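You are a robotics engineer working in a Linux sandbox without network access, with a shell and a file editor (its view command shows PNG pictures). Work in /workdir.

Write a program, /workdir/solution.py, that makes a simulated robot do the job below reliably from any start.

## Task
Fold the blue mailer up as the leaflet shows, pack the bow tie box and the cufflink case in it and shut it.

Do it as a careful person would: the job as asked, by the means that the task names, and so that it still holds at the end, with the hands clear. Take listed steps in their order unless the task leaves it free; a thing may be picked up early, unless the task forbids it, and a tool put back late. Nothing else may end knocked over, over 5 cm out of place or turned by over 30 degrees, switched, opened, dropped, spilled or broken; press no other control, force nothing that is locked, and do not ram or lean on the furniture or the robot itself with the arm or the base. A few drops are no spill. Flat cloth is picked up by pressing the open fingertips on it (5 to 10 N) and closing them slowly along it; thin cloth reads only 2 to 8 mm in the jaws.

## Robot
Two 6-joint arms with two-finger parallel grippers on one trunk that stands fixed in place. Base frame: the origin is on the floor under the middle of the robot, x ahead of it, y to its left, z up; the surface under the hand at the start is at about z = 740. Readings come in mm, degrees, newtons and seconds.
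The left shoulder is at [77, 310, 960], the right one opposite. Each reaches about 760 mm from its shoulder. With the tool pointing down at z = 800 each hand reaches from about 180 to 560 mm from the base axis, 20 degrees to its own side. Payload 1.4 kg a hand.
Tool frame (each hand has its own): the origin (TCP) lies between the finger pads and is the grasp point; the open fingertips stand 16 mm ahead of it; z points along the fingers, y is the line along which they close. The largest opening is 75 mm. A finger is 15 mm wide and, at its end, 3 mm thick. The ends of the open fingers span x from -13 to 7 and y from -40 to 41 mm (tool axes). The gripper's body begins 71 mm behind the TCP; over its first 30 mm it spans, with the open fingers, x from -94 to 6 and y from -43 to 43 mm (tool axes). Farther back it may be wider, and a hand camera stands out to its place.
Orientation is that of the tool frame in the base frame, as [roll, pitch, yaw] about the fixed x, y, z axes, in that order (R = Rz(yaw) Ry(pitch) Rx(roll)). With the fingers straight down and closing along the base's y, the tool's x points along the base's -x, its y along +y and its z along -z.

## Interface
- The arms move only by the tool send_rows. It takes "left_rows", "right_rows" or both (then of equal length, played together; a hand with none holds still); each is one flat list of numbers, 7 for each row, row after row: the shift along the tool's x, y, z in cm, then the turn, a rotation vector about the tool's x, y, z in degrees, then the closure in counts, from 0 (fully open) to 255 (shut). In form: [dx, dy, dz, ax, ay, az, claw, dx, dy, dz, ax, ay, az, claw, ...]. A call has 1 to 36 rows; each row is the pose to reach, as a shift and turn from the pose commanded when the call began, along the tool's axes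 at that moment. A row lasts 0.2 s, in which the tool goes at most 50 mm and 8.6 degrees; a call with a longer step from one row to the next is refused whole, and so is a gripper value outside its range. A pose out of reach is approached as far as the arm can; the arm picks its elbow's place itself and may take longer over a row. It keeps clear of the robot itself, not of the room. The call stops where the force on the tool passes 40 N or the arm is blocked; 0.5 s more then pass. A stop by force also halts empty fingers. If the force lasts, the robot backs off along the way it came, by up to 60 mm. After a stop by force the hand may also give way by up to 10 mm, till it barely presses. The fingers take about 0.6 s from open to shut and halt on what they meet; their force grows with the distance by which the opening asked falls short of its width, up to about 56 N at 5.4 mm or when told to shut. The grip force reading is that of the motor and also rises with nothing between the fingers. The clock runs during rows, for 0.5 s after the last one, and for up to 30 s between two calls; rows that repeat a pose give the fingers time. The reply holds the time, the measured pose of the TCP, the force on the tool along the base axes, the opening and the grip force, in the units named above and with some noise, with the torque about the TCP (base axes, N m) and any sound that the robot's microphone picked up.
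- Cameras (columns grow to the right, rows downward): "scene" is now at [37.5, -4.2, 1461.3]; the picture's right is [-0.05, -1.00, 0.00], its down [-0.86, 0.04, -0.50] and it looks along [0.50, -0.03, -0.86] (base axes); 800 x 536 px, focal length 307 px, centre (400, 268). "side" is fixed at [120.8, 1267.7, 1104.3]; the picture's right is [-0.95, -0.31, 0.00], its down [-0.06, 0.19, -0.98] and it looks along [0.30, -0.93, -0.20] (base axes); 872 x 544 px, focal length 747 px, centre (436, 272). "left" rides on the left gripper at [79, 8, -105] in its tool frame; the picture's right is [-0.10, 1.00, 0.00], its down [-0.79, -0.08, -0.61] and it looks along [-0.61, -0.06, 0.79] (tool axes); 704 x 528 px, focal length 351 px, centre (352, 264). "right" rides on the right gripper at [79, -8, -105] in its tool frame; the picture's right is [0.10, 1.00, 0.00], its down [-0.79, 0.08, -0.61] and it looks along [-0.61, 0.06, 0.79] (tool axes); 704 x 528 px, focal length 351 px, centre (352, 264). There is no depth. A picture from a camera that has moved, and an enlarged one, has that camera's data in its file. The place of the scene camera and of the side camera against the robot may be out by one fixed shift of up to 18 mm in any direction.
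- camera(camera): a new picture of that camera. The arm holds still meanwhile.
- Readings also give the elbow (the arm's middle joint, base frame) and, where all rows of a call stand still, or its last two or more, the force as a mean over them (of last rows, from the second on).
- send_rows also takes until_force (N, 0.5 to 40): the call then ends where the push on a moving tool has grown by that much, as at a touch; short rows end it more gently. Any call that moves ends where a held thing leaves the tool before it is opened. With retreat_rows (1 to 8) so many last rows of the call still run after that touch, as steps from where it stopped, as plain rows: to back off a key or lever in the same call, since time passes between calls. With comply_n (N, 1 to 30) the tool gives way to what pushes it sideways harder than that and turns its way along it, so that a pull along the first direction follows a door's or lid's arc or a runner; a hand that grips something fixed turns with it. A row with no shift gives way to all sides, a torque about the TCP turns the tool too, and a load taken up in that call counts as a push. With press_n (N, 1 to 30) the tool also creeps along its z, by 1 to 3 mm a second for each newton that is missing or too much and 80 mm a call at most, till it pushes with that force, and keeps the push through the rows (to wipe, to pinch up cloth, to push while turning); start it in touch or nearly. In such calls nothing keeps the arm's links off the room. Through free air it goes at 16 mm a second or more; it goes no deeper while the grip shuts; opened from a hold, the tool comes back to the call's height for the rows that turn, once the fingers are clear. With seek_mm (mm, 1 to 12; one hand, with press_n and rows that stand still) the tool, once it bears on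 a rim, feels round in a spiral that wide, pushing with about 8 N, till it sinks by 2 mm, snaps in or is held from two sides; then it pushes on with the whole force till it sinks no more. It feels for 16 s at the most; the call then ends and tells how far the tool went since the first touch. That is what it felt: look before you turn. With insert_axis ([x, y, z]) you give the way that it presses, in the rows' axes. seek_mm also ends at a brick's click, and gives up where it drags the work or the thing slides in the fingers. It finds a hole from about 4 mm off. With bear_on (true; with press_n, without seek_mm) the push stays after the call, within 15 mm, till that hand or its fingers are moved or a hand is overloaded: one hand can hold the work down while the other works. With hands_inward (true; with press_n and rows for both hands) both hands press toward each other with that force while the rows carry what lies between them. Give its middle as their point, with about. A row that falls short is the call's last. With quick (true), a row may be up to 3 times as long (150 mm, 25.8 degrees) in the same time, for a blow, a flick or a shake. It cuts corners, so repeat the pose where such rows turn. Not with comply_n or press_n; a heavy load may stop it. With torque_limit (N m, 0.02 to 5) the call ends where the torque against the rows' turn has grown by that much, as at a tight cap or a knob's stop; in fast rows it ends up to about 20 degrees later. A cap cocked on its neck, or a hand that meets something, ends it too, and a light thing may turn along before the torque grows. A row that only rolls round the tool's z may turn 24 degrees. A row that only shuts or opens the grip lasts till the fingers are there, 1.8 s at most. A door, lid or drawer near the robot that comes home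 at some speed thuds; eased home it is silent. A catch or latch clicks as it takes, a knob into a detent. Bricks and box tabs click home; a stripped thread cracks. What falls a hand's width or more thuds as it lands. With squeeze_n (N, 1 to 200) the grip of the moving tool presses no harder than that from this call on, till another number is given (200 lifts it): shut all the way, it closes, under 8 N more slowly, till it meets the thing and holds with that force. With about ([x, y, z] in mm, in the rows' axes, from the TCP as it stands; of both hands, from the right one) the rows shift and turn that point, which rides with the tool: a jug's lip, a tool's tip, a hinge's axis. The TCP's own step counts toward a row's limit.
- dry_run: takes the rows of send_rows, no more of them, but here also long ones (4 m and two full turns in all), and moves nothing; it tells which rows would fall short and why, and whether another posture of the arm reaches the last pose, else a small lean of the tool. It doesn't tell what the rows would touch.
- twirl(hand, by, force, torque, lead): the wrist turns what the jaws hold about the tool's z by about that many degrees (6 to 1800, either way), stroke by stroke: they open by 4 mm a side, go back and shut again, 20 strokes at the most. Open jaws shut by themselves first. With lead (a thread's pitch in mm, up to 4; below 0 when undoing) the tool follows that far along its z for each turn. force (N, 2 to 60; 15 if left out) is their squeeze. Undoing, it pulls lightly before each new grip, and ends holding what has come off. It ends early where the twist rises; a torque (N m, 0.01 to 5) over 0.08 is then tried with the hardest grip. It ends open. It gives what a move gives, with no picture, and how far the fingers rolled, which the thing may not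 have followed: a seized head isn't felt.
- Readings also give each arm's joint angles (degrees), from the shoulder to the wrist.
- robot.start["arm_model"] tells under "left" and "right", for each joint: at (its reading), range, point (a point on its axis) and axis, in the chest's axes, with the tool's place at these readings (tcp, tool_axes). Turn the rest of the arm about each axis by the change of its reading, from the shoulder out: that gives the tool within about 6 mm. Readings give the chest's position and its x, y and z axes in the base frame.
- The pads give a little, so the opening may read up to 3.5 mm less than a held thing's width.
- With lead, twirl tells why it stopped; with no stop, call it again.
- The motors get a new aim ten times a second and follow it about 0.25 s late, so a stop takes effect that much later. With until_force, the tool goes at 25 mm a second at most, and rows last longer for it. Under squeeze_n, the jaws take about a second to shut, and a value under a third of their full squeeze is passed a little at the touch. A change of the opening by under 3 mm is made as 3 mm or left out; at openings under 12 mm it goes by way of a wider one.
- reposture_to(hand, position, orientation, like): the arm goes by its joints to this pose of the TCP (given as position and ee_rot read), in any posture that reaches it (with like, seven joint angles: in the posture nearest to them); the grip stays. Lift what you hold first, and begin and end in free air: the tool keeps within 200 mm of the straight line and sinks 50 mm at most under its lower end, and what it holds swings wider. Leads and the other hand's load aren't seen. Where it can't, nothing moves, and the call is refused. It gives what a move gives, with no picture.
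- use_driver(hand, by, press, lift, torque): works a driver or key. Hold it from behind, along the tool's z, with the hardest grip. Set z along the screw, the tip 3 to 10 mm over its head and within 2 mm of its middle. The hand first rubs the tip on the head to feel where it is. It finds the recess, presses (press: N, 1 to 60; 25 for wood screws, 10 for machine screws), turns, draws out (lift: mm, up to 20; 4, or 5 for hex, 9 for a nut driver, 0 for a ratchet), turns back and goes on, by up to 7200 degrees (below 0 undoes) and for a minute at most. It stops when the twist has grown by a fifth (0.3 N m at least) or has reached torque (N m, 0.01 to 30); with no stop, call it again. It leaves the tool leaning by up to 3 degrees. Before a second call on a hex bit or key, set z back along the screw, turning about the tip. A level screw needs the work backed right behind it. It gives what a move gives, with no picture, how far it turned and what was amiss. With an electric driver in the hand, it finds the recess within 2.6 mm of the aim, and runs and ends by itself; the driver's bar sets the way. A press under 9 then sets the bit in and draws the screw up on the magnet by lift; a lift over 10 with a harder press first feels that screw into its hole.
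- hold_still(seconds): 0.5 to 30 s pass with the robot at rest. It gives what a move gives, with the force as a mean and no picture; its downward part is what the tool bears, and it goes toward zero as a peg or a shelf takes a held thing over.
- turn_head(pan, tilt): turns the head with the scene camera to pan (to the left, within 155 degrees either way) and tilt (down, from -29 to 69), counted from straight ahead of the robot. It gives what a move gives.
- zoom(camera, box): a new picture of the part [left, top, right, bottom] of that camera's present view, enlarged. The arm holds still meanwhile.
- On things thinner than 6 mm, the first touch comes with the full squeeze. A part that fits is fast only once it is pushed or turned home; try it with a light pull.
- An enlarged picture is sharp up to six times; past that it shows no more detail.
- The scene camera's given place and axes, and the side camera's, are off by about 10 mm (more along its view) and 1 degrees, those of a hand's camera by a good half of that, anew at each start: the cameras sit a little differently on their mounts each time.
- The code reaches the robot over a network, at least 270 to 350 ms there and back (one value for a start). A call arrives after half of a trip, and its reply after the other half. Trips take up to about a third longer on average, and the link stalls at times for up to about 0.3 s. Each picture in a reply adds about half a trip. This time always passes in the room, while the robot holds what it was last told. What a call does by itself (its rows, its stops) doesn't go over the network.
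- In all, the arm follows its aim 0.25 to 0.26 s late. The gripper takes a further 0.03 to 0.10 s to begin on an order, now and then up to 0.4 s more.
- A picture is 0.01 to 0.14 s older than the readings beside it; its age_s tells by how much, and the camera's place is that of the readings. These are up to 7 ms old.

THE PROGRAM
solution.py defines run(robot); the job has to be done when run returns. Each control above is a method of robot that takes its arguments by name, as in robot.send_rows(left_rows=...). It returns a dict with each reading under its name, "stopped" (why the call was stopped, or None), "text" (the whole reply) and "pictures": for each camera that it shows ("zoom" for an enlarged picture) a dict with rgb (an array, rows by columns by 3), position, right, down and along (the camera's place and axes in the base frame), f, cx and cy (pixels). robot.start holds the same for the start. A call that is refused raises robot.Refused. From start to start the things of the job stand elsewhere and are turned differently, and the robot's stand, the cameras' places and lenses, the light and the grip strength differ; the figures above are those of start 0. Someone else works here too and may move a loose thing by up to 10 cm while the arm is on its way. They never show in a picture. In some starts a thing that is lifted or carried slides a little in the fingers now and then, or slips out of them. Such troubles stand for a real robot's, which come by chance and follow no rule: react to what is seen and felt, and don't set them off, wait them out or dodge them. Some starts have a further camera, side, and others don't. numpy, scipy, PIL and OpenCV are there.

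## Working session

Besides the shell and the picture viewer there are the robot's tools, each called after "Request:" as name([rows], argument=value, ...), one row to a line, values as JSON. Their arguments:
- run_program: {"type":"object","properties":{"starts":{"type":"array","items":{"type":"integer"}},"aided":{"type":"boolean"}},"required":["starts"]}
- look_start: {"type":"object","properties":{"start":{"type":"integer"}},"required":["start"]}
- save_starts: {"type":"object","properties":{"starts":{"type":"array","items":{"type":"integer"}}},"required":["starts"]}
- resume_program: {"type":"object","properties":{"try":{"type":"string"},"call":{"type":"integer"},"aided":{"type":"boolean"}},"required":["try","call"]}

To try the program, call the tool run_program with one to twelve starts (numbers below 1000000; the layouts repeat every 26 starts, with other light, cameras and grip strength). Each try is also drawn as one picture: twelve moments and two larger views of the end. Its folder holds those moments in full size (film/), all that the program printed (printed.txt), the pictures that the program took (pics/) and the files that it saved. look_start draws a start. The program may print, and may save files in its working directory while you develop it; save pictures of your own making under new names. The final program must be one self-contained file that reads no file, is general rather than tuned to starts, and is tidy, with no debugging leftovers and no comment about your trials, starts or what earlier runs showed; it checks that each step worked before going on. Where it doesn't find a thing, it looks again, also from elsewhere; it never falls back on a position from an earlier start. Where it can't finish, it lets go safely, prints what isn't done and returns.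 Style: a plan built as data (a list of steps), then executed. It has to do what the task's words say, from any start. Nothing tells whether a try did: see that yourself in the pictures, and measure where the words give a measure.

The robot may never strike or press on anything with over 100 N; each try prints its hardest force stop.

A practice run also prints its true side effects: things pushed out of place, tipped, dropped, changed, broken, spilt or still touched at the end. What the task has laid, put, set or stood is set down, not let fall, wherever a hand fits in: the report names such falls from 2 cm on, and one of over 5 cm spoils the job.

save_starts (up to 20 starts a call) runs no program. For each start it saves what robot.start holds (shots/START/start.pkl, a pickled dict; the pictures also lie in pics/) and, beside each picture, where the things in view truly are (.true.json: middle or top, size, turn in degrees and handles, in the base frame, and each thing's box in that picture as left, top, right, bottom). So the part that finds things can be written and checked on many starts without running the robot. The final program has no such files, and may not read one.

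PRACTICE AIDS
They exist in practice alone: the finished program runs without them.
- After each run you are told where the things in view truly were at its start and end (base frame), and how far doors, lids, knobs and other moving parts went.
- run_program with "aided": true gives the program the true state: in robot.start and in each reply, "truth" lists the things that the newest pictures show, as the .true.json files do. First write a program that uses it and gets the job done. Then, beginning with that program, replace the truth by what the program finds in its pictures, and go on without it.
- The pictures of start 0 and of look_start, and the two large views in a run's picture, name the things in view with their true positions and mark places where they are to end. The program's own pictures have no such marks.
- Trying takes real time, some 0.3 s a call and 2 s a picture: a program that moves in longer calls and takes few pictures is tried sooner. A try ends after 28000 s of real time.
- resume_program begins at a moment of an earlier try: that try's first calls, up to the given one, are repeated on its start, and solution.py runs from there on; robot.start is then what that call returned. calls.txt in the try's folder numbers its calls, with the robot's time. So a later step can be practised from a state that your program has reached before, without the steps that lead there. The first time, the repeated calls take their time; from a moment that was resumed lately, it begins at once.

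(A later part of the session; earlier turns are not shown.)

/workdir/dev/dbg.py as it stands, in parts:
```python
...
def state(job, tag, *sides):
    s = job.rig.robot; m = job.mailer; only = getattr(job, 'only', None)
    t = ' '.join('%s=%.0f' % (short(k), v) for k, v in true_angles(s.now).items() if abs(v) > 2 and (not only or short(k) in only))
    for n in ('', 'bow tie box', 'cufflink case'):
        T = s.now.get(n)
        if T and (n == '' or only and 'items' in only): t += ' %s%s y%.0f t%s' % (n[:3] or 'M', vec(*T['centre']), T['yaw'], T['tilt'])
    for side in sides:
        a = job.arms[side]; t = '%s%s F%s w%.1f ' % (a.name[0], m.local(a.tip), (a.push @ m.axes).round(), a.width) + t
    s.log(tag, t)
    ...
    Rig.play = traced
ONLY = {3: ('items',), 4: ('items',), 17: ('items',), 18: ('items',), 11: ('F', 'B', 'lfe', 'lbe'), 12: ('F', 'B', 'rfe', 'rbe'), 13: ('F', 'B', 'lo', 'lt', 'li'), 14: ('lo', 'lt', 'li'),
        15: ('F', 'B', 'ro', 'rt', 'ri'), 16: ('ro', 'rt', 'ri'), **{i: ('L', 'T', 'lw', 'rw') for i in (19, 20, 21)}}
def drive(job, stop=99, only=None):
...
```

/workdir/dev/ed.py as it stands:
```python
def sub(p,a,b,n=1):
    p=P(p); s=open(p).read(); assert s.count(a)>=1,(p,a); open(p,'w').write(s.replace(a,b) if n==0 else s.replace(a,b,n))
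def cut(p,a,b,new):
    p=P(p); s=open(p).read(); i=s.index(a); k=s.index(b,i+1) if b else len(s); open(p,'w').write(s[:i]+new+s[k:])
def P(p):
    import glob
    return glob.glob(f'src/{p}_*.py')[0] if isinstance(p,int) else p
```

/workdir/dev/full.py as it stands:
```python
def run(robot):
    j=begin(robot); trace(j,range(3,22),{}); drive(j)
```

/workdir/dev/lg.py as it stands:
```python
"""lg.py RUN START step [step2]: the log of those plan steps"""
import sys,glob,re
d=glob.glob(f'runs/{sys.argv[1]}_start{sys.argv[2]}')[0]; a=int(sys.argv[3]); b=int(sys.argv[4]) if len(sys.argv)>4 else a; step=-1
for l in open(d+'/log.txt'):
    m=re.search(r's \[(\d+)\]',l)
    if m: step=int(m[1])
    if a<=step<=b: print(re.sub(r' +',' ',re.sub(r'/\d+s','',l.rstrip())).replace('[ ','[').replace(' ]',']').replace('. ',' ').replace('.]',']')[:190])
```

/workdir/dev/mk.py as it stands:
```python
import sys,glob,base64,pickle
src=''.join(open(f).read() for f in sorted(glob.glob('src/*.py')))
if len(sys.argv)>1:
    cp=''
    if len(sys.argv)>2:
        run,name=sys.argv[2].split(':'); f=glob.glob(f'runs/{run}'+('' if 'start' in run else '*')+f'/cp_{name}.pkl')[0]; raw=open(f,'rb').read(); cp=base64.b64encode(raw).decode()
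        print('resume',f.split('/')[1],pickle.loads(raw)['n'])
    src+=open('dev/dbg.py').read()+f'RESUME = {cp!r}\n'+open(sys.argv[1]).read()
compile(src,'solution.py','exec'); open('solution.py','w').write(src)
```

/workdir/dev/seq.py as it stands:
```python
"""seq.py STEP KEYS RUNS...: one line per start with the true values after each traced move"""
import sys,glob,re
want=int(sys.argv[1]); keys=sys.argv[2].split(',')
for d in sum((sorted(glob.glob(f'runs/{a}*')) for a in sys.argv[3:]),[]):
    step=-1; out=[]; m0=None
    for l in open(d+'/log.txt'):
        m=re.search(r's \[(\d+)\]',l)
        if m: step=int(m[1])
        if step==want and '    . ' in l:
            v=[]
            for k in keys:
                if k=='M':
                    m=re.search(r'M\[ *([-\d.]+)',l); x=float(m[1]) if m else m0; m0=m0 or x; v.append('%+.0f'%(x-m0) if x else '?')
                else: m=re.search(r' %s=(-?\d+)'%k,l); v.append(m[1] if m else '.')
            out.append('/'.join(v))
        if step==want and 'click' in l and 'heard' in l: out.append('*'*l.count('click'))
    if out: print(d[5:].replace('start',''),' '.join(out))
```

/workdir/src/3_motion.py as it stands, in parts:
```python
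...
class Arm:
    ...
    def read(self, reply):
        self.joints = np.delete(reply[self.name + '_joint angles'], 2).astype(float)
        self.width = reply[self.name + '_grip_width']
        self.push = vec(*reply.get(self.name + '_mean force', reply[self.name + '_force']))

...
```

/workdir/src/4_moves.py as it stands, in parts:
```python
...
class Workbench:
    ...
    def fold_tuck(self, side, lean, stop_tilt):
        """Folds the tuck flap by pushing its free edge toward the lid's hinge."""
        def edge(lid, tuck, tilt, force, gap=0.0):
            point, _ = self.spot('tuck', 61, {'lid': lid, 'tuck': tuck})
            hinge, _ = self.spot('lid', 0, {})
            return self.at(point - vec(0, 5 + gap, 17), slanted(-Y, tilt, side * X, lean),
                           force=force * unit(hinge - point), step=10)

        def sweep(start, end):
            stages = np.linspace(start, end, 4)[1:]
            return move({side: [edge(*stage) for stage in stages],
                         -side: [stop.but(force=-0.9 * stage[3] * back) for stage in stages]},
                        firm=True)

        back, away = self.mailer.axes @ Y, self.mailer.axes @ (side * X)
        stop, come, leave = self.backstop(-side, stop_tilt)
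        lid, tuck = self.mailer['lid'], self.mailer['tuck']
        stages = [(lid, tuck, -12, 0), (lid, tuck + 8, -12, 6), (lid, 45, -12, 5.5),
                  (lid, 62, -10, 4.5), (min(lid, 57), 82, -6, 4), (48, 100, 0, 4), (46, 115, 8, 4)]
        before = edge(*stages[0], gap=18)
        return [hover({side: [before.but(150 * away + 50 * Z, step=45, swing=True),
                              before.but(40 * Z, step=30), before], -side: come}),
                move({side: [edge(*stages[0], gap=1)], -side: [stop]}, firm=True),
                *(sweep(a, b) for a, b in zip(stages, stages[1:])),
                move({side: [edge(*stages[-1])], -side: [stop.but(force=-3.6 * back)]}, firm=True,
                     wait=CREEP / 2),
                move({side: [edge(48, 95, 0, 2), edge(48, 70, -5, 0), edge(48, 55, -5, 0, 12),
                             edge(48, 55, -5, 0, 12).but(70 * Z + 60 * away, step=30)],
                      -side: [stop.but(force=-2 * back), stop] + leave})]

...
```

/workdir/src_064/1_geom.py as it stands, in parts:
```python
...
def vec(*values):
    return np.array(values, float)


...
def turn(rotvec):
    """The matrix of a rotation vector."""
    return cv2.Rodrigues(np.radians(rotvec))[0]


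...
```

```bash
cd /workdir && for d in runs/062_* runs/064_*; do echo -n "${d:5} "; grep " uv " $d/log.txt | sed 's/.*item \(...\).*uv /\1/' | tr -s ' ' | tr '\n' ' '; echo; done; python3 dev/lg.py 062 3 18 19 | cut -c1-170 | tail -18
```

```text
062_start14 
062_start17 bow[-8.1 26.7] cuf[ 8.4 -28.8] 
062_start2 bow[-11.3 28.1] cuf[ 9.7 -25.4] 
062_start23 bow[-2.9 26.8] cuf[ 10.5 -23.9] 
062_start25 bow[-6.5 37.4] bow[-6.3 38.5] bow[-6.3 43.1] bow[-6.3 42.4] bow[-6.6 40.9] bow[-6.7 41.3] bow[-6.4 33.2] 
062_start3 bow[-3.9 27.4] cuf[ 9.2 -23.9] 
062_start5 bow[-9. 26.9] cuf[ 10.1 -25.9] 
062_start9 bow[-9.7 29.8] cuf[ 9.2 -26.8] 
064_start14 bow[-10.4 27.6] cuf[ 10.6 -26.2] 
064_start27 bow[-9.8 26.6] cuf[ 7.2 -27.1] 
064_start30 bow[-9.2 26.6] cuf[ 7.8 -23.3] 
064_start32 bow[-10.7 27.9] cuf[ 9.8 -27.1] 
064_start33 bow[-11.1 29.2] cuf[ 9.8 -25.6] 
064_start34 bow[-9.2 26.5] cuf[ 8.8 -28. ] 
064_start37 bow[-9.6 27.6] cuf[ 9.3 -29.9] cuf[ 10.7 -24.2] 
064_start39 bow[-10. 27.4] cuf[ 8.8 -25.3] 
064_start41 bow[-9.9 27.3] cuf[ 9.9 -25.1] 
064_start42 bow[ 3.3 29.1] cuf[ 9.1 -26.4] 
256  r[10.6 -16.5 27.9] F[2 -1 2] w65.7 M[434 4 741] y-89 t0 bow[462 9 752] y-90 t0 cuf[410 -6 776] y-89 t0
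257  r[10.5 -16.2 5.8] F[-1 0 5] w65.7 M[434 4 741] y-89 t0 bow[462 9 752] y-90 t0 cuf[410 -6 754] y-89 t0
258  r[9.7 -14.2 7] F[2 -2 1] w71.7 M[434 4 741] y-89 t0 bow[462 8 752] y-90 t0 cuf[411 -7 754] y-89 t0
259  r[10.6 -14.3 90.5] F[1 -1 -2] w71.7 M[434 4 741] y-89 t0 bow[462 8 752] y-90 t0 cuf[411 -6 754] y-89 t0
260  r[182.4 -18 89.2] F[-3 5 -1] w71.7 M[434 4 741] y-89 t0 bow[462 8 752] y-90 t0 cuf[411 -6 754] y-89 t0
262 see 0.92 [431.3 -2.6 -89.6] err [-2.7 -6.6 -0.6] t0 B=88/?
264 item cuf 1.00 [407.4 -12 90.6] err [-3.6 -6 -0.4] z754 t0 uv [9.2 -23.9]
264 [19] fold the wings into the box
268  r[128.7 38 139.7] F[1 6 0] w2.0 l[-123.8 39.6 141.1] F[0 6 -0] w2.1 lw=19 rw=20 L=3 M[435 3 742] y-89 t0
269  r[85.3 11 137] F[7 -5 -0] w2.0 l[-84.8 10.7 138.1] F[-4 -2 1] w2.1 lw=91 rw=94 L=3 T=13 M[435 1 742] y-87 t0
270  r[90.4 -17.1 102.8] F[-1 -0 1] w2.0 l[-89.2 -17.6 106] F[1 1 2] w2.0 lw=88 rw=91 M[440 1 743] y-88 t1
271  r[177.1 -48.8 132.2] F[-4 2 -5] w18.1 lw=89 L=36 rw=88 T=13 M[439 1 743] y-88 t1
273  r[-0.3 -21.4 180] F[-2 3 2] w0.0 T=13 lw=89 L=36 rw=88 M[438 0 743] y-89 t1
274  l[-175.7 -48.9 136.7] F[3 0 2] w18.1 T=15 L=34 lw=87 rw=87 M[438 0 741] y-89 t0
276  r[-0.2 -64.3 112.9] F[-1 3 2] w0.0 T=18 L=68 rw=89 lw=89 M[438 0 742] y-89 t0
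277  r[-0.5 -0.3 227.6] F[5 -9 -5] w0.0 T=18 lw=88 L=56 rw=88 M[438 0 741] y-89 t0
279 see 0.79 [434.2 -6.1 -89.4] err [-3.8 -6.1 -0.4] t0 L=59/? lw=82/88 rw=87/88
281 see 0.75 [428.5 -1.8 -88.2] err [-9.5 -1.8 0.8] t0 L=60/56 T=15/18 lw!82/88
```

```bash
cd /workdir && cat > /tmp/e.py <<'EOF'
exec(open('dev/ed.py').read())
sub(4,'''        stages = [(lid, tuck, -12, 0), (lid, tuck + 8, -12, 6), (lid, 45, -12, 5.5),
                  (lid, 62, -10, 4.5), (min(lid, 57), 82, -6, 4), (48, 100, 0, 4), (46, 115, 8, 4)]''','''        stages = [(lid, tuck, -12, 0), (lid, tuck + 8, -12, 6), (lid - 3, 45, -10, 7),
                  (50, 70, -5, 6), (48, 95, 0, 4.5), (46, 115, 8, 4)]''')
sub('dev/dbg.py','''        if T and (n == '' or only and 'items' in only): t +=''','''        if T and n and only and 'uv' in only and s.T.get(''):
            M = s.T['']; t += ' %s=%.0f' % (n[:3], (vec(*T['centre']) - vec(*M['centre'])) @ turn(M['yaw'] * Z) @ Y)
        if T and (n == '' or only and 'items' in only): t +=''')
sub('dev/dbg.py',"""('L', 'T', 'lw', 'rw') for""","""('L', 'T', 'lw', 'rw', 'uv') for""")
sub('dev/dbg.py',"""17: ('items',), 18: ('items',)""","""17: ('items', 'uv'), 18: ('items', 'uv')""")
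EOF
python3 /tmp/e.py; python3 dev/mk.py dev/full.py 064_start37:18
```

```text
resume 064_start37 257
```

Request:
resume_program(try="064_start37", call=257, aided=true)

```text
start 37: the program ran to its end; ended at 814 s after 74 calls; force stops 2, the hardest at 47 N; side effects: none; picture: runs/066_start37/film.png
truly, at the start (base frame, mm): blue mailer middle [404.0, 32.0, 741.0], turned 125.0 degrees; bow tie box middle [418.0, 324.0, 749.0], turned 175.0 degrees; blue mailer inside top [400.0, 30.0, 743.0], turned 125.0 degrees; cufflink case middle [401.0, -388.0, 751.0], turned 32.0 degrees; blue mailer left lid wing middle [318.0, -165.0, 741.0], turned to 0.0 degrees (shut 90.0, open 0.0); blue mailer lid middle [253.0, -73.0, 741.0], turned to -0.0 degrees (shut 90.0, open 0.0); blue mailer left back ear middle [399.0, -120.0, 741.0], turned to 0.0 degrees (shut 90.0, open 0.0); blue mailer back wall middle [328.0, -21.0, 741.0], turned to -0.0 degrees (shut 90.0, open 0.0); blue mailer tuck flap middle [182.0, -124.0, 741.0], turned to -0.0 degrees (shut 90.0, open 0.0); blue mailer right wall top middle [307.0, 170.0, 741.0], turned to 0.0 degrees (shut 90.0, open 0.0); blue mailer right outer wall middle [328.0, 140.0, 741.0], turned to -0.0 degrees (shut 90.0, open 0.0); blue mailer right inner wall middle [286.0, 200.0, 741.0], turned to 0.0 degrees (shut 90.0, open 0.0); blue mailer right back ear middle [259.0, 79.0, 741.0], turned to 0.0 degrees (shut 90.0, open 0.0); blue mailer right front ear middle [409.0, 184.0, 741.0], turned to -0.0 degrees (shut 90.0, open 0.0); blue mailer left outer wall middle [480.0, -76.0, 741.0], turned to -0.0 degrees (shut 90.0, open 0.0); blue mailer left wall top middle [501.0, -106.0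, 741.0], turned to 0.0 degrees (shut 90.0, open 0.0)
truly, at the end (base frame, mm): blue mailer middle [426.0, 3.0, 741.0], turned -90.0 degrees; bow tie box middle [458.0, 12.0, 752.0], turned -91.0 degrees; blue mailer inside top [430.0, 3.0, 743.0], turned -90.0 degrees; cufflink case middle [400.0, -8.0, 754.0], turned 89.0 degrees; blue mailer left wall top middle [427.0, 98.0, 809.0], turned to 81.7 degrees (shut 90.0, open 0.0); blue mailer left front ear middle [394.0, 98.0, 774.0], turned to 89.5 degrees (shut 90.0, open 0.0); blue mailer left outer wall middle [427.0, 102.0, 775.0], turned to 89.6 degrees (shut 90.0, open 0.0); blue mailer right wall top middle [425.0, -92.0, 809.0], turned to 85.3 degrees (shut 90.0, open 0.0); blue mailer right front ear middle [392.0, -92.0, 774.0], turned to 89.5 degrees (shut 90.0, open 0.0); blue mailer left inner wall middle [427.0, 94.0, 777.0], turned to 97.6 degrees (shut 90.0, open 0.0); blue mailer left lid wing middle [428.0, 90.0, 781.0], turned to 89.1 degrees (shut 90.0, open 0.0); blue mailer right outer wall middle [425.0, -95.0, 775.0], turned to 89.6 degrees (shut 90.0, open 0.0); blue mailer right inner wall middle [425.0, -88.0, 776.0], turned to 94.1 degrees (shut 90.0, open 0.0); blue mailer left back ear middle [459.0, 98.0, 773.0], turned to 89.5 degrees (shut 90.0, open 0.0); blue mailer right lid wing middle [427.0, -84.0, 781.0], turned to 89.1 degrees (shut 90.0, open 0.0)
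truly, parts that move: blue mailer left lid wing turns from 90 (shut) to 0 (open) degrees: 0 at the start, -0.2 to 90.4 on the way, 89.1 at the end; blue mailer lid turns from 90 (shut) to 0 (open) degrees: -0 at the start, -11.6 to 91.5 on the way, 91.5 at the end; blue mailer left back ear turns from 90 (shut) to 0 (open) degrees: 0 at the start, -30.2 to 152.8 on the way, 89.5 at the end; blue mailer back wall turns from 90 (shut) to 0 (open) degrees: -0 at the start, -0 to 147.6 on the way, 90.8 at the end; blue mailer tuck flap turns from 90 (shut) to 0 (open) degrees: -0 at the start, -0 to 127.1 on the way, 88.1 at the end; blue mailer right wall top turns from 90 (shut) to 0 (open) degrees: 0 at the start, 0 to 99 on the way, 85.3 at the end; blue mailer right outer wall turns from 90 (shut) to 0 (open) degrees: -0 at the start, -0 to 90.4 on the way, 89.6 at the end; blue mailer right inner wall turns from 90 (shut) to 0 (open) degrees: 0 at the start, 0 to 100.9 on the way, 94.1 at the end
```

```bash
cd /workdir && for s in 18 19 20 21; do python3 dev/seq.py $s L,T,M,bow,cuf 066; done; tail -3 runs/066*/log.txt | cut -c1-150
```

```text
066_37 ././+0/28/-35 ././+0/28/-35 ././+0/28/-34 ././+0/28/-29 ././+0/28/-28 ././+1/32/-16 ././+1/32/-16 ././+1/32/-16 ././+1/32/-16
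066_37 4/./+0/32/-24 4/12/-1/32/-25 ././+1/32/-25 36/12/+0/32/-25 37/14/-1/32/-25 36/14/-2/32/-26 70/17/-2/32/-26 54/17/-2/32/-26
066_37 54/17/+0/32/-25 54/25/+1/32/-25 55/39/+2/32/-25 54/57/+9/32/-26 42/95/+8/32/-26 42/113/+6/32/-27 42/114/+5/32/-26 42/67/+4/32/-27
066_37 41/73/+0/32/-27 41/91/+1/32/-27 41/106/+0/32/-27 46/118/+0/32/-27 52/127/-1/32/-27 59/126/-2/31/-27 70/126/-7/32/-26 92/88/-7/32/-26 92/88/-7/32/-26 92/88/-7/32/-26
328/788s   see 0.71 [413.8   4.5 269.8] err [-12.2   1.5  -0.2] t0 L=54/? T=88/? 
330/806s   see 0.90 [408.6   6.6 270.2] err [-17.4   3.6   0.2] t0 L=91/92 T=88/88 
331/814s DONE
```

```bash
cd /workdir && wc -l src/* && cat src/5_job.py
```

```text
  222 src/1_geom.py
  489 src/2_vision.py
  292 src/3_motion.py
  515 src/4_moves.py
  499 src/5_job.py
 2017 total


# ---------------------------------------------------------------- the job

FACING = {'x': 424, 'y': 0, 'yaw': -90}
LEANS = (0, 8, 16, 24, 32)
ROLLED = {'outer': 90, 'top': 82, 'inner': 98}
ARCHED = {'outer': 51, 'top': 42, 'inner': 61}
WINGS = tuple(('wing', side) for side in SIDES)
Berth = namedtuple('Berth', 'place camera hold tilt entry slide')
BERTHS = {BOW_TIE: Berth(vec(-3, 31, CARD), -X, Hold(False, (12, 18), 0), 23, vec(0, -30, 85), 0),
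          CUFFLINKS: Berth(vec(10, -22, CARD), -Y, Hold(True, (27,), 8), 0, vec(0, 0, 85), 9)}


def on_side(angles, side):
    return {(name, side): angle for name, angle in angles.items()}


class Job(Workbench):
    """The actions of the plan, the looks that follow them, and the tests of their effect."""

    def __init__(self, robot):
        super().__init__(robot)
        self.lid_side, self.items, self.unsure = None, {}, set(ITEMS)
        self.calibrated, self.presses = set(), dict.fromkeys(SIDES, 0)
        self.groups, self.outcomes, self.up_to_date = [], [], False

    # -- looking

    def expect(self, groups, *outcomes):
        """Notes for the next look which creases may move, and the states they may end in."""
        self.groups, self.outcomes = groups, [self.mailer.but(angles) for angles in outcomes]

    def hand_views(self):
        """Pictures of the table by each hand's camera, from high up on the arm's own side."""
        for side in SIDES:
            pose = goal(vec(320, 0, TABLE + 160) + 330 * outward(side), leaning(side, 18, -8),
                        step=45, swing=True)
            self.rig.play(hover({side: [pose]}, rest=1))
            view = self.rig.snapshot(side).view
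            self.rig.play(hover({side: [self.aside(side)]}))
            yield view

    def look(self):
        """Takes the hands aside and reads the mailer's place and the creases that may have moved."""
        def closeups():
            for margin in (45, 200, 45):
                corners = np.vstack([corners for guess in guesses for corners in guess.corners()])
                yield self.rig.closeup(corners, margin)

        self.rig.play(hover({side: [self.aside(side)] for side in SIDES}))
        for side, arm in self.arms.items():
            if arm.adrift or np.abs(arm.aim - arm.joints).max() > 2:
                self.rig.pin_down(side, self.aside(side))
        self.unsure = set(ITEMS)
        guesses = self.outcomes + [self.mailer]
        groups = self.groups or [('back',) if self.mailer['lid'] < 10 else ('lid', 'tuck')]
        for view in itertools.chain(closeups(), self.hand_views()):
            found, share = read_mailer(view, guesses, groups)
            if share > 0.62 and view.shows(view.project(found.origin)):
                self.mailer = found
                if found['lid'] > 20:
                    self.look_from_side()
                self.up_to_date = True
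                return self.expect([])
            if share > 0.3:
                guesses = [guess.but({key: found[key] for key in PLACE}) for guess in guesses]
        raise Setback('the mailer cannot be made out')

    def look_from_side(self):
        """Reads the lid and its tuck flap in a hand camera, which sees them in profile."""
        for side in (RIGHT, LEFT):
            pose = self.at(vec(235 * side, -10, 190), slanted(-Y, 0, side * X, 46), opening=OPEN,
                           step=45, swing=True)
            if self.arms[side].reaches(pose):
                self.rig.play(hover({side: [pose]}, rest=1))
                found, share = read_mailer(self.rig.snapshot(side).view, [self.mailer],
                                           [('lid', 'tuck')])
                self.rig.play(hover({side: [self.aside(side)]}))
                if share > 0.6:
                    self.mailer = self.mailer.but({key: found[key] for key in ('lid', 'tuck')})
                    return

    def item(self, item):
        """An item's place.

        If that is in doubt, it is sought where it was last, then all over the table, then by the
        hand cameras.
        """
        def sightings():
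            for point, margin in places:
                for near in red_patches(self.rig.closeup(point, margin), item, self.edge):
                    yield self.rig.closeup(near, 90), near
            for view in self.hand_views():
                for near in red_patches(view, item, self.edge):
                    yield view, near

        if item not in self.unsure:
            return self.items[item]
        places = [(vec(self.edge + 260, y * item.side, TABLE), 270) for y in (-380, 0, 380)]
        if item in self.items:
            places.insert(0, (self.items[item].origin, 130))
        for view, near in sightings():
            body, share = fit_item(view, item, near, self.mailer)
            if share > 0.55:
                self.items[item] = body
                self.unsure.remove(item)
                return body
        raise Setback(f'the {item.name} is not in view')
< truncated lines 174-257 >
...the arms were checked, onto the robot's own."""
        drift = np.mean([arm.model.shift for arm in self.arms.values()], 0) * vec(1, 1, 0)
        for arm in self.arms.values():
            arm.model.shift = arm.model.shift - drift
        view = self.rig.overview
        view.camera = view.camera._replace(place=view.camera.place - drift)
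        view.horizon -= drift[0]
        self.edge -= drift[0]
        self.mailer = self.mailer.but(zip('xy', self.mailer.origin - drift))

    def arm_for(self, item):
        y = self.item(item)['y']
        return item.side if abs(y) < 140 else LEFT if y > 0 else RIGHT

    def transfer(self, item, hold, routes, slide=0.0):
        """Takes an item along the first route that the arm can follow, and tells which arm.

        A route is made for a grasp. It also serves as the way to an item that is in the box.
        """
        body, width = self.item(item), item.size[0 if hold.lengthwise else 1]
        side = self.arm_for(item)
        boxed = self.mailer.floor_under(body.origin) and self.folded(45, 'front')

        def moves(grasp, route):
            way = [stop.but(opening=OPEN) for stop in route[:-1]] if boxed \
                else [grasp.lookout.but(45 * Z, swing=True), grasp.lookout]
            lift = [grasp.goal.but(15 * Z), grasp.goal.but(40 * Z, step=25)]
            return ([hover({side: way}, rest=1)], self.pick_up(side, grasp.goal, width),
                    self.set_down(side, lift + (route[-2:] if boxed else route), width, slide))

        for make, (index, grasp) in itertools.product(routes, enumerate(self.grasps(body, side, hold))):
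            route = make(side, grasp)
            if all(map(self.rig.can_play, moves(grasp, route))):
                break
        else:
            raise OutOfReach(f'the {item.name} is out of reach')
        self.rig.play(*moves(grasp, route)[0])
        if not boxed:
            grasp = list(self.grasps(self.sight_item(item, side), side, hold))[index]
        _, taking, carrying = moves(grasp, route)
        self.rig.play(*taking)
        if abs(self.arms[side].width - width) > 6:
            raise Setback(f'the {item.name} is not between the fingers')
        self.items[item] = body.but(zip('xy', route[-1].tip))
        try:
            self.rig.play(*carrying)
        except Setback:
            arm = self.arms[side]
            if arm.opening == 0 and abs(arm.width - width) < 6:
                up = arm.here().but(max(route[0].tip[2] - arm.tip[2], 0) * Z)
                home = [up, route[0], grasp.goal.but(40 * Z, step=35, swing=True), grasp.goal]
                self.rig.play(*self.set_down(side, home, width))
            raise
        return side

    def park(self, item):
        """Moves an item to the side of the table, clear of the blank and the hands."""
        def route(spin, side, grasp):
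            point = vec(max(self.edge + 80, 370), 0, TABLE + grasp.height) + 465 * outward(side)
            place = goal(point, slanted(X, 0, turn(spin * Z) @ outward(side), grasp.lean), step=10)
            return [place.but(40 * Z, step=35, swing=True), place]

        try:
            self.transfer(item, Hold(False, (5, 15, -5, 25, -15, -25), 0),
                          [functools.partial(route, spin) for spin in (0, 30, -30, 60, -60, 90, -90)])
        except OutOfReach:
            self.rig.play(*self.rig.choose(self.shoves(self.item(item), self.arm_for(item), item)))

    def pack(self, item):
        """Sets an item in the box, with the hand slanted so that its wrist clears the lid."""
        berth = BERTHS[item]

        def route(side, grasp):
            level = self.at(berth.place + grasp.height * Z - berth.hold.offset * berth.camera,
                            slanted(X, 0, berth.camera, grasp.lean), step=10)
            place = level.turned(self.mailer.world(berth.place - item.size[1] / 2 * Y),
                                 self.mailer.axes @ X * berth.tilt)
            above = place.but(self.mailer.axes @ berth.entry, step=30)
            return [above.but(170 * outward(side), step=35, swing=True), above, place]

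        try:
            side = self.transfer(item, berth.hold, [route], self.mailer.axes @ Y * berth.slide)
        except OutOfReach:
            return self.park(item)
        self.rig.play(move({side: [self.arms[side].here().but(170 * outward(side), step=45)]}))

    def layout(self):
        """Where the flat blank is to lie: across the table, with its lid toward one arm."""
        return Mailer({'x': np.clip(self.edge + 85, 400, 430), 'y': 100 * self.lid_side,
                       'yaw': 90 + 90 * self.lid_side})

    def drag_blank(self):
        """Slides the flat blank toward its place, as far as one stroke can take it."""
        def pose(shift, spin):
            body = self.mailer.but({'yaw': self.mailer['yaw'] + spin})
            return body.but(zip('xy', self.mailer.world(HUB) + shift - body.axes @ HUB))

        def farthest(body):
            return body.world(BLANK.points)[:, 0].max()

        end, shares = self.layout(), (1, 0.6, 0.3, 0)
        way, angle = end.world(HUB) - self.mailer.world(HUB), wrap(end['yaw'] - self.mailer['yaw'])
        strokes = [(way * a, np.clip(angle, -75, 75) * b) for a in shares for b in shares if a or b]
        strokes.sort(key=lambda s: np.hypot(np.linalg.norm(way - s[0]), 2.6 * (angle - s[1])))
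        for shift, spin in strokes:
            poses = [pose(shift * k / 8, spin * k / 8) for k in range(9)]
            if max(map(farthest, poses)) < max(farthest(self.mailer) + 5, self.edge + 525):
                with contextlib.suppress(OutOfReach):
                    self.expect([], poses[-1].state)
                    return self.perform(self.drag_strokes(poses))
        raise Setback('the blank cannot be reached with both hands')

    def bend_up(self, panel):
        side, length, inset, squeeze = (self.lid_side, 61, 30, 14) if panel == 'tuck' \
            else (-self.lid_side, 67, 40, 18)
        near = self.lid_side * X
        self.expect([(panel,)], {panel: 18})
        self.perform(self.peel(side, panel, length, near, inset * near, lean, squeeze=squeeze)
                     for lean in LEANS)

    def raise_back(self):
        self.expect([('back',), ('tuck',)] + [(('back ear', s),) for s in SIDES], {'back': 86})
        self.perform(self.raise_back_wall(self.lid_side, self.lid_side * X, lean) for lean in LEANS)

    def raise_front(self):
        self.expect([('back',), ('front',)] + [(('front ear', s),) for s in SIDES], {'front': 85})
        self.perform(self.raise_front_wall(-self.lid_side, self.lid_side * X, lean) for lean in LEANS)

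    def face_robot(self):
        """Slides the mailer by its front wall toward the place where it is finished."""
        side = RIGHT if (self.mailer.axes @ Y)[1] >= 0 else LEFT
        _, moves, result = max((self.carry_box(side, sign * X, FACING) for sign in (side, -side)),
                               key=lambda way: way[0])
        self.expect([] if self.rig.clicks else [('back',), ('front',)], result.state)
        self.perform([moves] if moves else [])

    @contextlib.contextmanager
    def held_by(self, side):
        """While this lasts, one hand holds the mailer down by its front wall."""
        grip = self.wall_grip(side * X, 50 * side * X, 30)
        self.perform([self.take_wall(side, grip, 15)])
        yield grip
        self.rig.play(*self.leave_wall(side, grip))

    def fold_ears(self, side):
        ears = [(wall + ' ear', side) for wall in ('front', 'back')]
        self.expect([('back',), ('front',)] + [(ear,) for ear in ears], dict.fromkeys(ears, 84))
        with self.held_by(-side):
            for wall, ear in zip(('front', 'back'), ears):
                if self.mailer[ear] < 70:
                    self.perform(self.fold_ear(side, wall, lean) for lean in LEANS)
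                    self.mailer = self.mailer.but({ear: 84})

    def expect_side(self, side):
        inside = {'front': 88, 'back': 89, ('front ear', side): 89, ('back ear', side): 89}
        self.expect([('back',), (('outer', side),)],
                    on_side(ROLLED, side) | inside, on_side(ARCHED, side))

    def roll_in(self, side):
        self.expect_side(side)
        with self.held_by(-side) as grip:
            if self.mailer['back'] < 87:
                self.perform(self.right_back_wall(side, lean) for lean in (0, 6, 12))
                self.mailer = self.mailer.but({'back': 88})
            self.perform(self.roll_side(side, grip, lean) for lean in (25, 20, 15))

    def click_in(self, side):
        """Presses a side wall's tabs home; if that has failed before, strokes them down first."""
        self.expect_side(side)
        failures = self.presses[side]
        self.presses[side] += 1
        if failures:
            with self.held_by(-side):
                self.perform(self.stroke_side(side, lean, PINCHES[failures % len(PINCHES)])
                             for lean in (25, 20, 15))
        self.perform(self.seat_tabs(side, lean) for lean in (5, 10))

    def tuck_wings(self):
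        self.expect([('lid',)] + [(wing,) for wing in WINGS],
                    {'lid': 52, **dict.fromkeys(WINGS, 88)}, {'lid': 14, **dict.fromkeys(WINGS, 52)})
        self.perform(self.fold_wings(39) + self.lower_lid(RIGHT, lean, 39, 70) for lean in (25, 15, 35))

    def bend_tuck(self):
        self.expect([('lid', 'tuck')], {'lid': 46, 'tuck': 72})
        self.perform(self.fold_tuck(RIGHT, lean, tilt) for lean in (30, 25, 35) for tilt in (0, 8, 16))

    def shut(self):
        self.expect([('lid', 'tuck')], {'lid': 90, 'tuck': 89})
        if self.tuck_inside():
            self.perform(self.press_lid(RIGHT, lean) for lean in (10, 20))
        else:
            self.perform(self.shut_lid(RIGHT, lean, tilt) for lean in (30, 25, 35) for tilt in (0, 8, 16))

    # -- testing

    def parked(self, item):
        body = self.item(item)
        return abs(body['y']) > 430 and np.linalg.norm((body.origin - shoulder(item.side))[:2]) < 450

    def packed(self, item):
        """Whether an item lies in the box and, if it can be taken again, clear of the flaps."""
        body = self.item(item)
        u, v, _ = self.mailer.local(body.world(np.pad(footprint(item), ((0, 0), (0, 1))))).T
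        inside = np.abs(u).max() < 95 and np.abs(v).max() < 68
        clear = np.abs(u).max() < 84 and v.min() > -52
        return inside and (clear or not BERTHS[item].hold.lengthwise)

    def laid_out(self, slack=1):
        end = self.layout()
        return np.linalg.norm(end.world(HUB) - self.mailer.world(HUB)) < 20 * slack \
            and abs(wrap(end['yaw'] - self.mailer['yaw'])) < 7 * slack

    def facing(self):
        x, y, yaw = (self.mailer[key] - FACING[key] for key in PLACE)
        return abs(x) < 11 and abs(y) < 20 and abs(wrap(yaw)) < 6

    def folded(self, angle, *creases):
        return all(self.mailer[crease] >= angle for crease in creases)

    def tuck_inside(self):
        """The lid stays down only with its tuck flap inside, which then cannot be seen."""
        _, v, z = self.spot('tuck', 61, {})[0]
        return self.folded(82, 'lid') or v > -62 and z < 60


Step = namedtuple('Step', 'what action done needs tries', defaults=((), 4))


def make_plan(job):
    """The steps in their order. A step's needs are earlier steps that have to hold for it."""
    def step(what, action, done, *args, **how):
        return Step(what, functools.partial(action, *args), done, **how)

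    def sided(make):
        return [make(side, job.arms[side].name) for side in SIDES]

    def ears_step(side, name):
        return step(f'fold the {name} ears in', job.fold_ears,
                    lambda: job.folded(70, ('front ear', side), ('back ear', side)), side, needs=[face])

    def side_steps(side, name):
        roll = step(f'roll the {name} side wall in', job.roll_in,
                    lambda: job.folded(75, ('outer', side), ('inner', side)), side, needs=[face])
        return [roll, step(f'click the {name} tabs home', job.click_in,
                           lambda: job.clicked(side), side, needs=[roll])]

    between = step('keep the blank between the hands', job.drag_blank, lambda: job.laid_out(2.2))
    front = step('bend up the front wall', job.bend_up, lambda: job.folded(11, 'front'), 'front',
                 needs=[between], tries=6)
    flap = step('bend up the tuck flap', job.bend_up,
                lambda: job.folded(10, 'tuck') or job.folded(20, 'back'), 'tuck', needs=[between],
                tries=6)
    face = step('turn the mailer to face the robot', job.face_robot, job.facing, tries=6)
    wings = step('fold the wings into the box', job.tuck_wings,
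                 lambda: job.folded(72, *WINGS) and job.folded(30, 'lid'), needs=[face])
    tuck = step('fold the tuck flap', job.bend_tuck,
                lambda: job.tuck_inside() or job.folded(55, 'tuck') and job.mailer['lid'] < 57,
                needs=[wings])
    return [
        step('find the flat mailer', job.survey, lambda: job.mailer is not None, tries=2),
        *sided(lambda side, name: step(f'check the {name} arm against its camera', job.calibrate,
                                       lambda: side in job.calibrated, side)),
        *(step(f'move the {item.name} out of the way', job.park,
               functools.partial(job.parked, item), item, tries=5) for item in ITEMS),
        step('lay the blank out between the hands', job.drag_blank, job.laid_out, tries=8),
        front,
        flap,
        step('raise the back wall', job.raise_back, lambda: job.folded(70, 'back'), needs=[flap]),
        step('raise the front wall', job.raise_front, lambda: job.folded(72, 'front'),
             needs=[front]),
        face,
        *sided(ears_step),
        *itertools.chain(*sided(side_steps)),
        *(step(f'pack the {item.name}', job.pack, functools.partial(job.packed, item), item,
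               needs=[face], tries=5) for item in ITEMS),
        wings,
        tuck,
        step('shut the lid', job.shut, lambda: job.folded(86, 'lid'), needs=[tuck]),
    ]


def carry_out(job, step):
    """Tries a step until its effect is seen; tells whether it was."""
    for attempt in range(step.tries + 1):
        try:
            if job.mailer and not job.up_to_date:
                job.look()
            if step.done():
                return True
            if attempt == step.tries or not all(carry_out(job, need) for need in step.needs):
                return False
            job.up_to_date = False
            step.action()
        except Setback as setback:
            print(f'{step.what}: {setback}')
            job.withdraw()
    return False


def run(robot):
    job = Job(robot)
    plan = make_plan(job)
    for index, step in enumerate(plan):
        if not carry_out(job, step):
            print('Not done:', '; '.join(left.what for left in plan[index:]))
            return
    print('The mailer is folded, packed and shut.')
```

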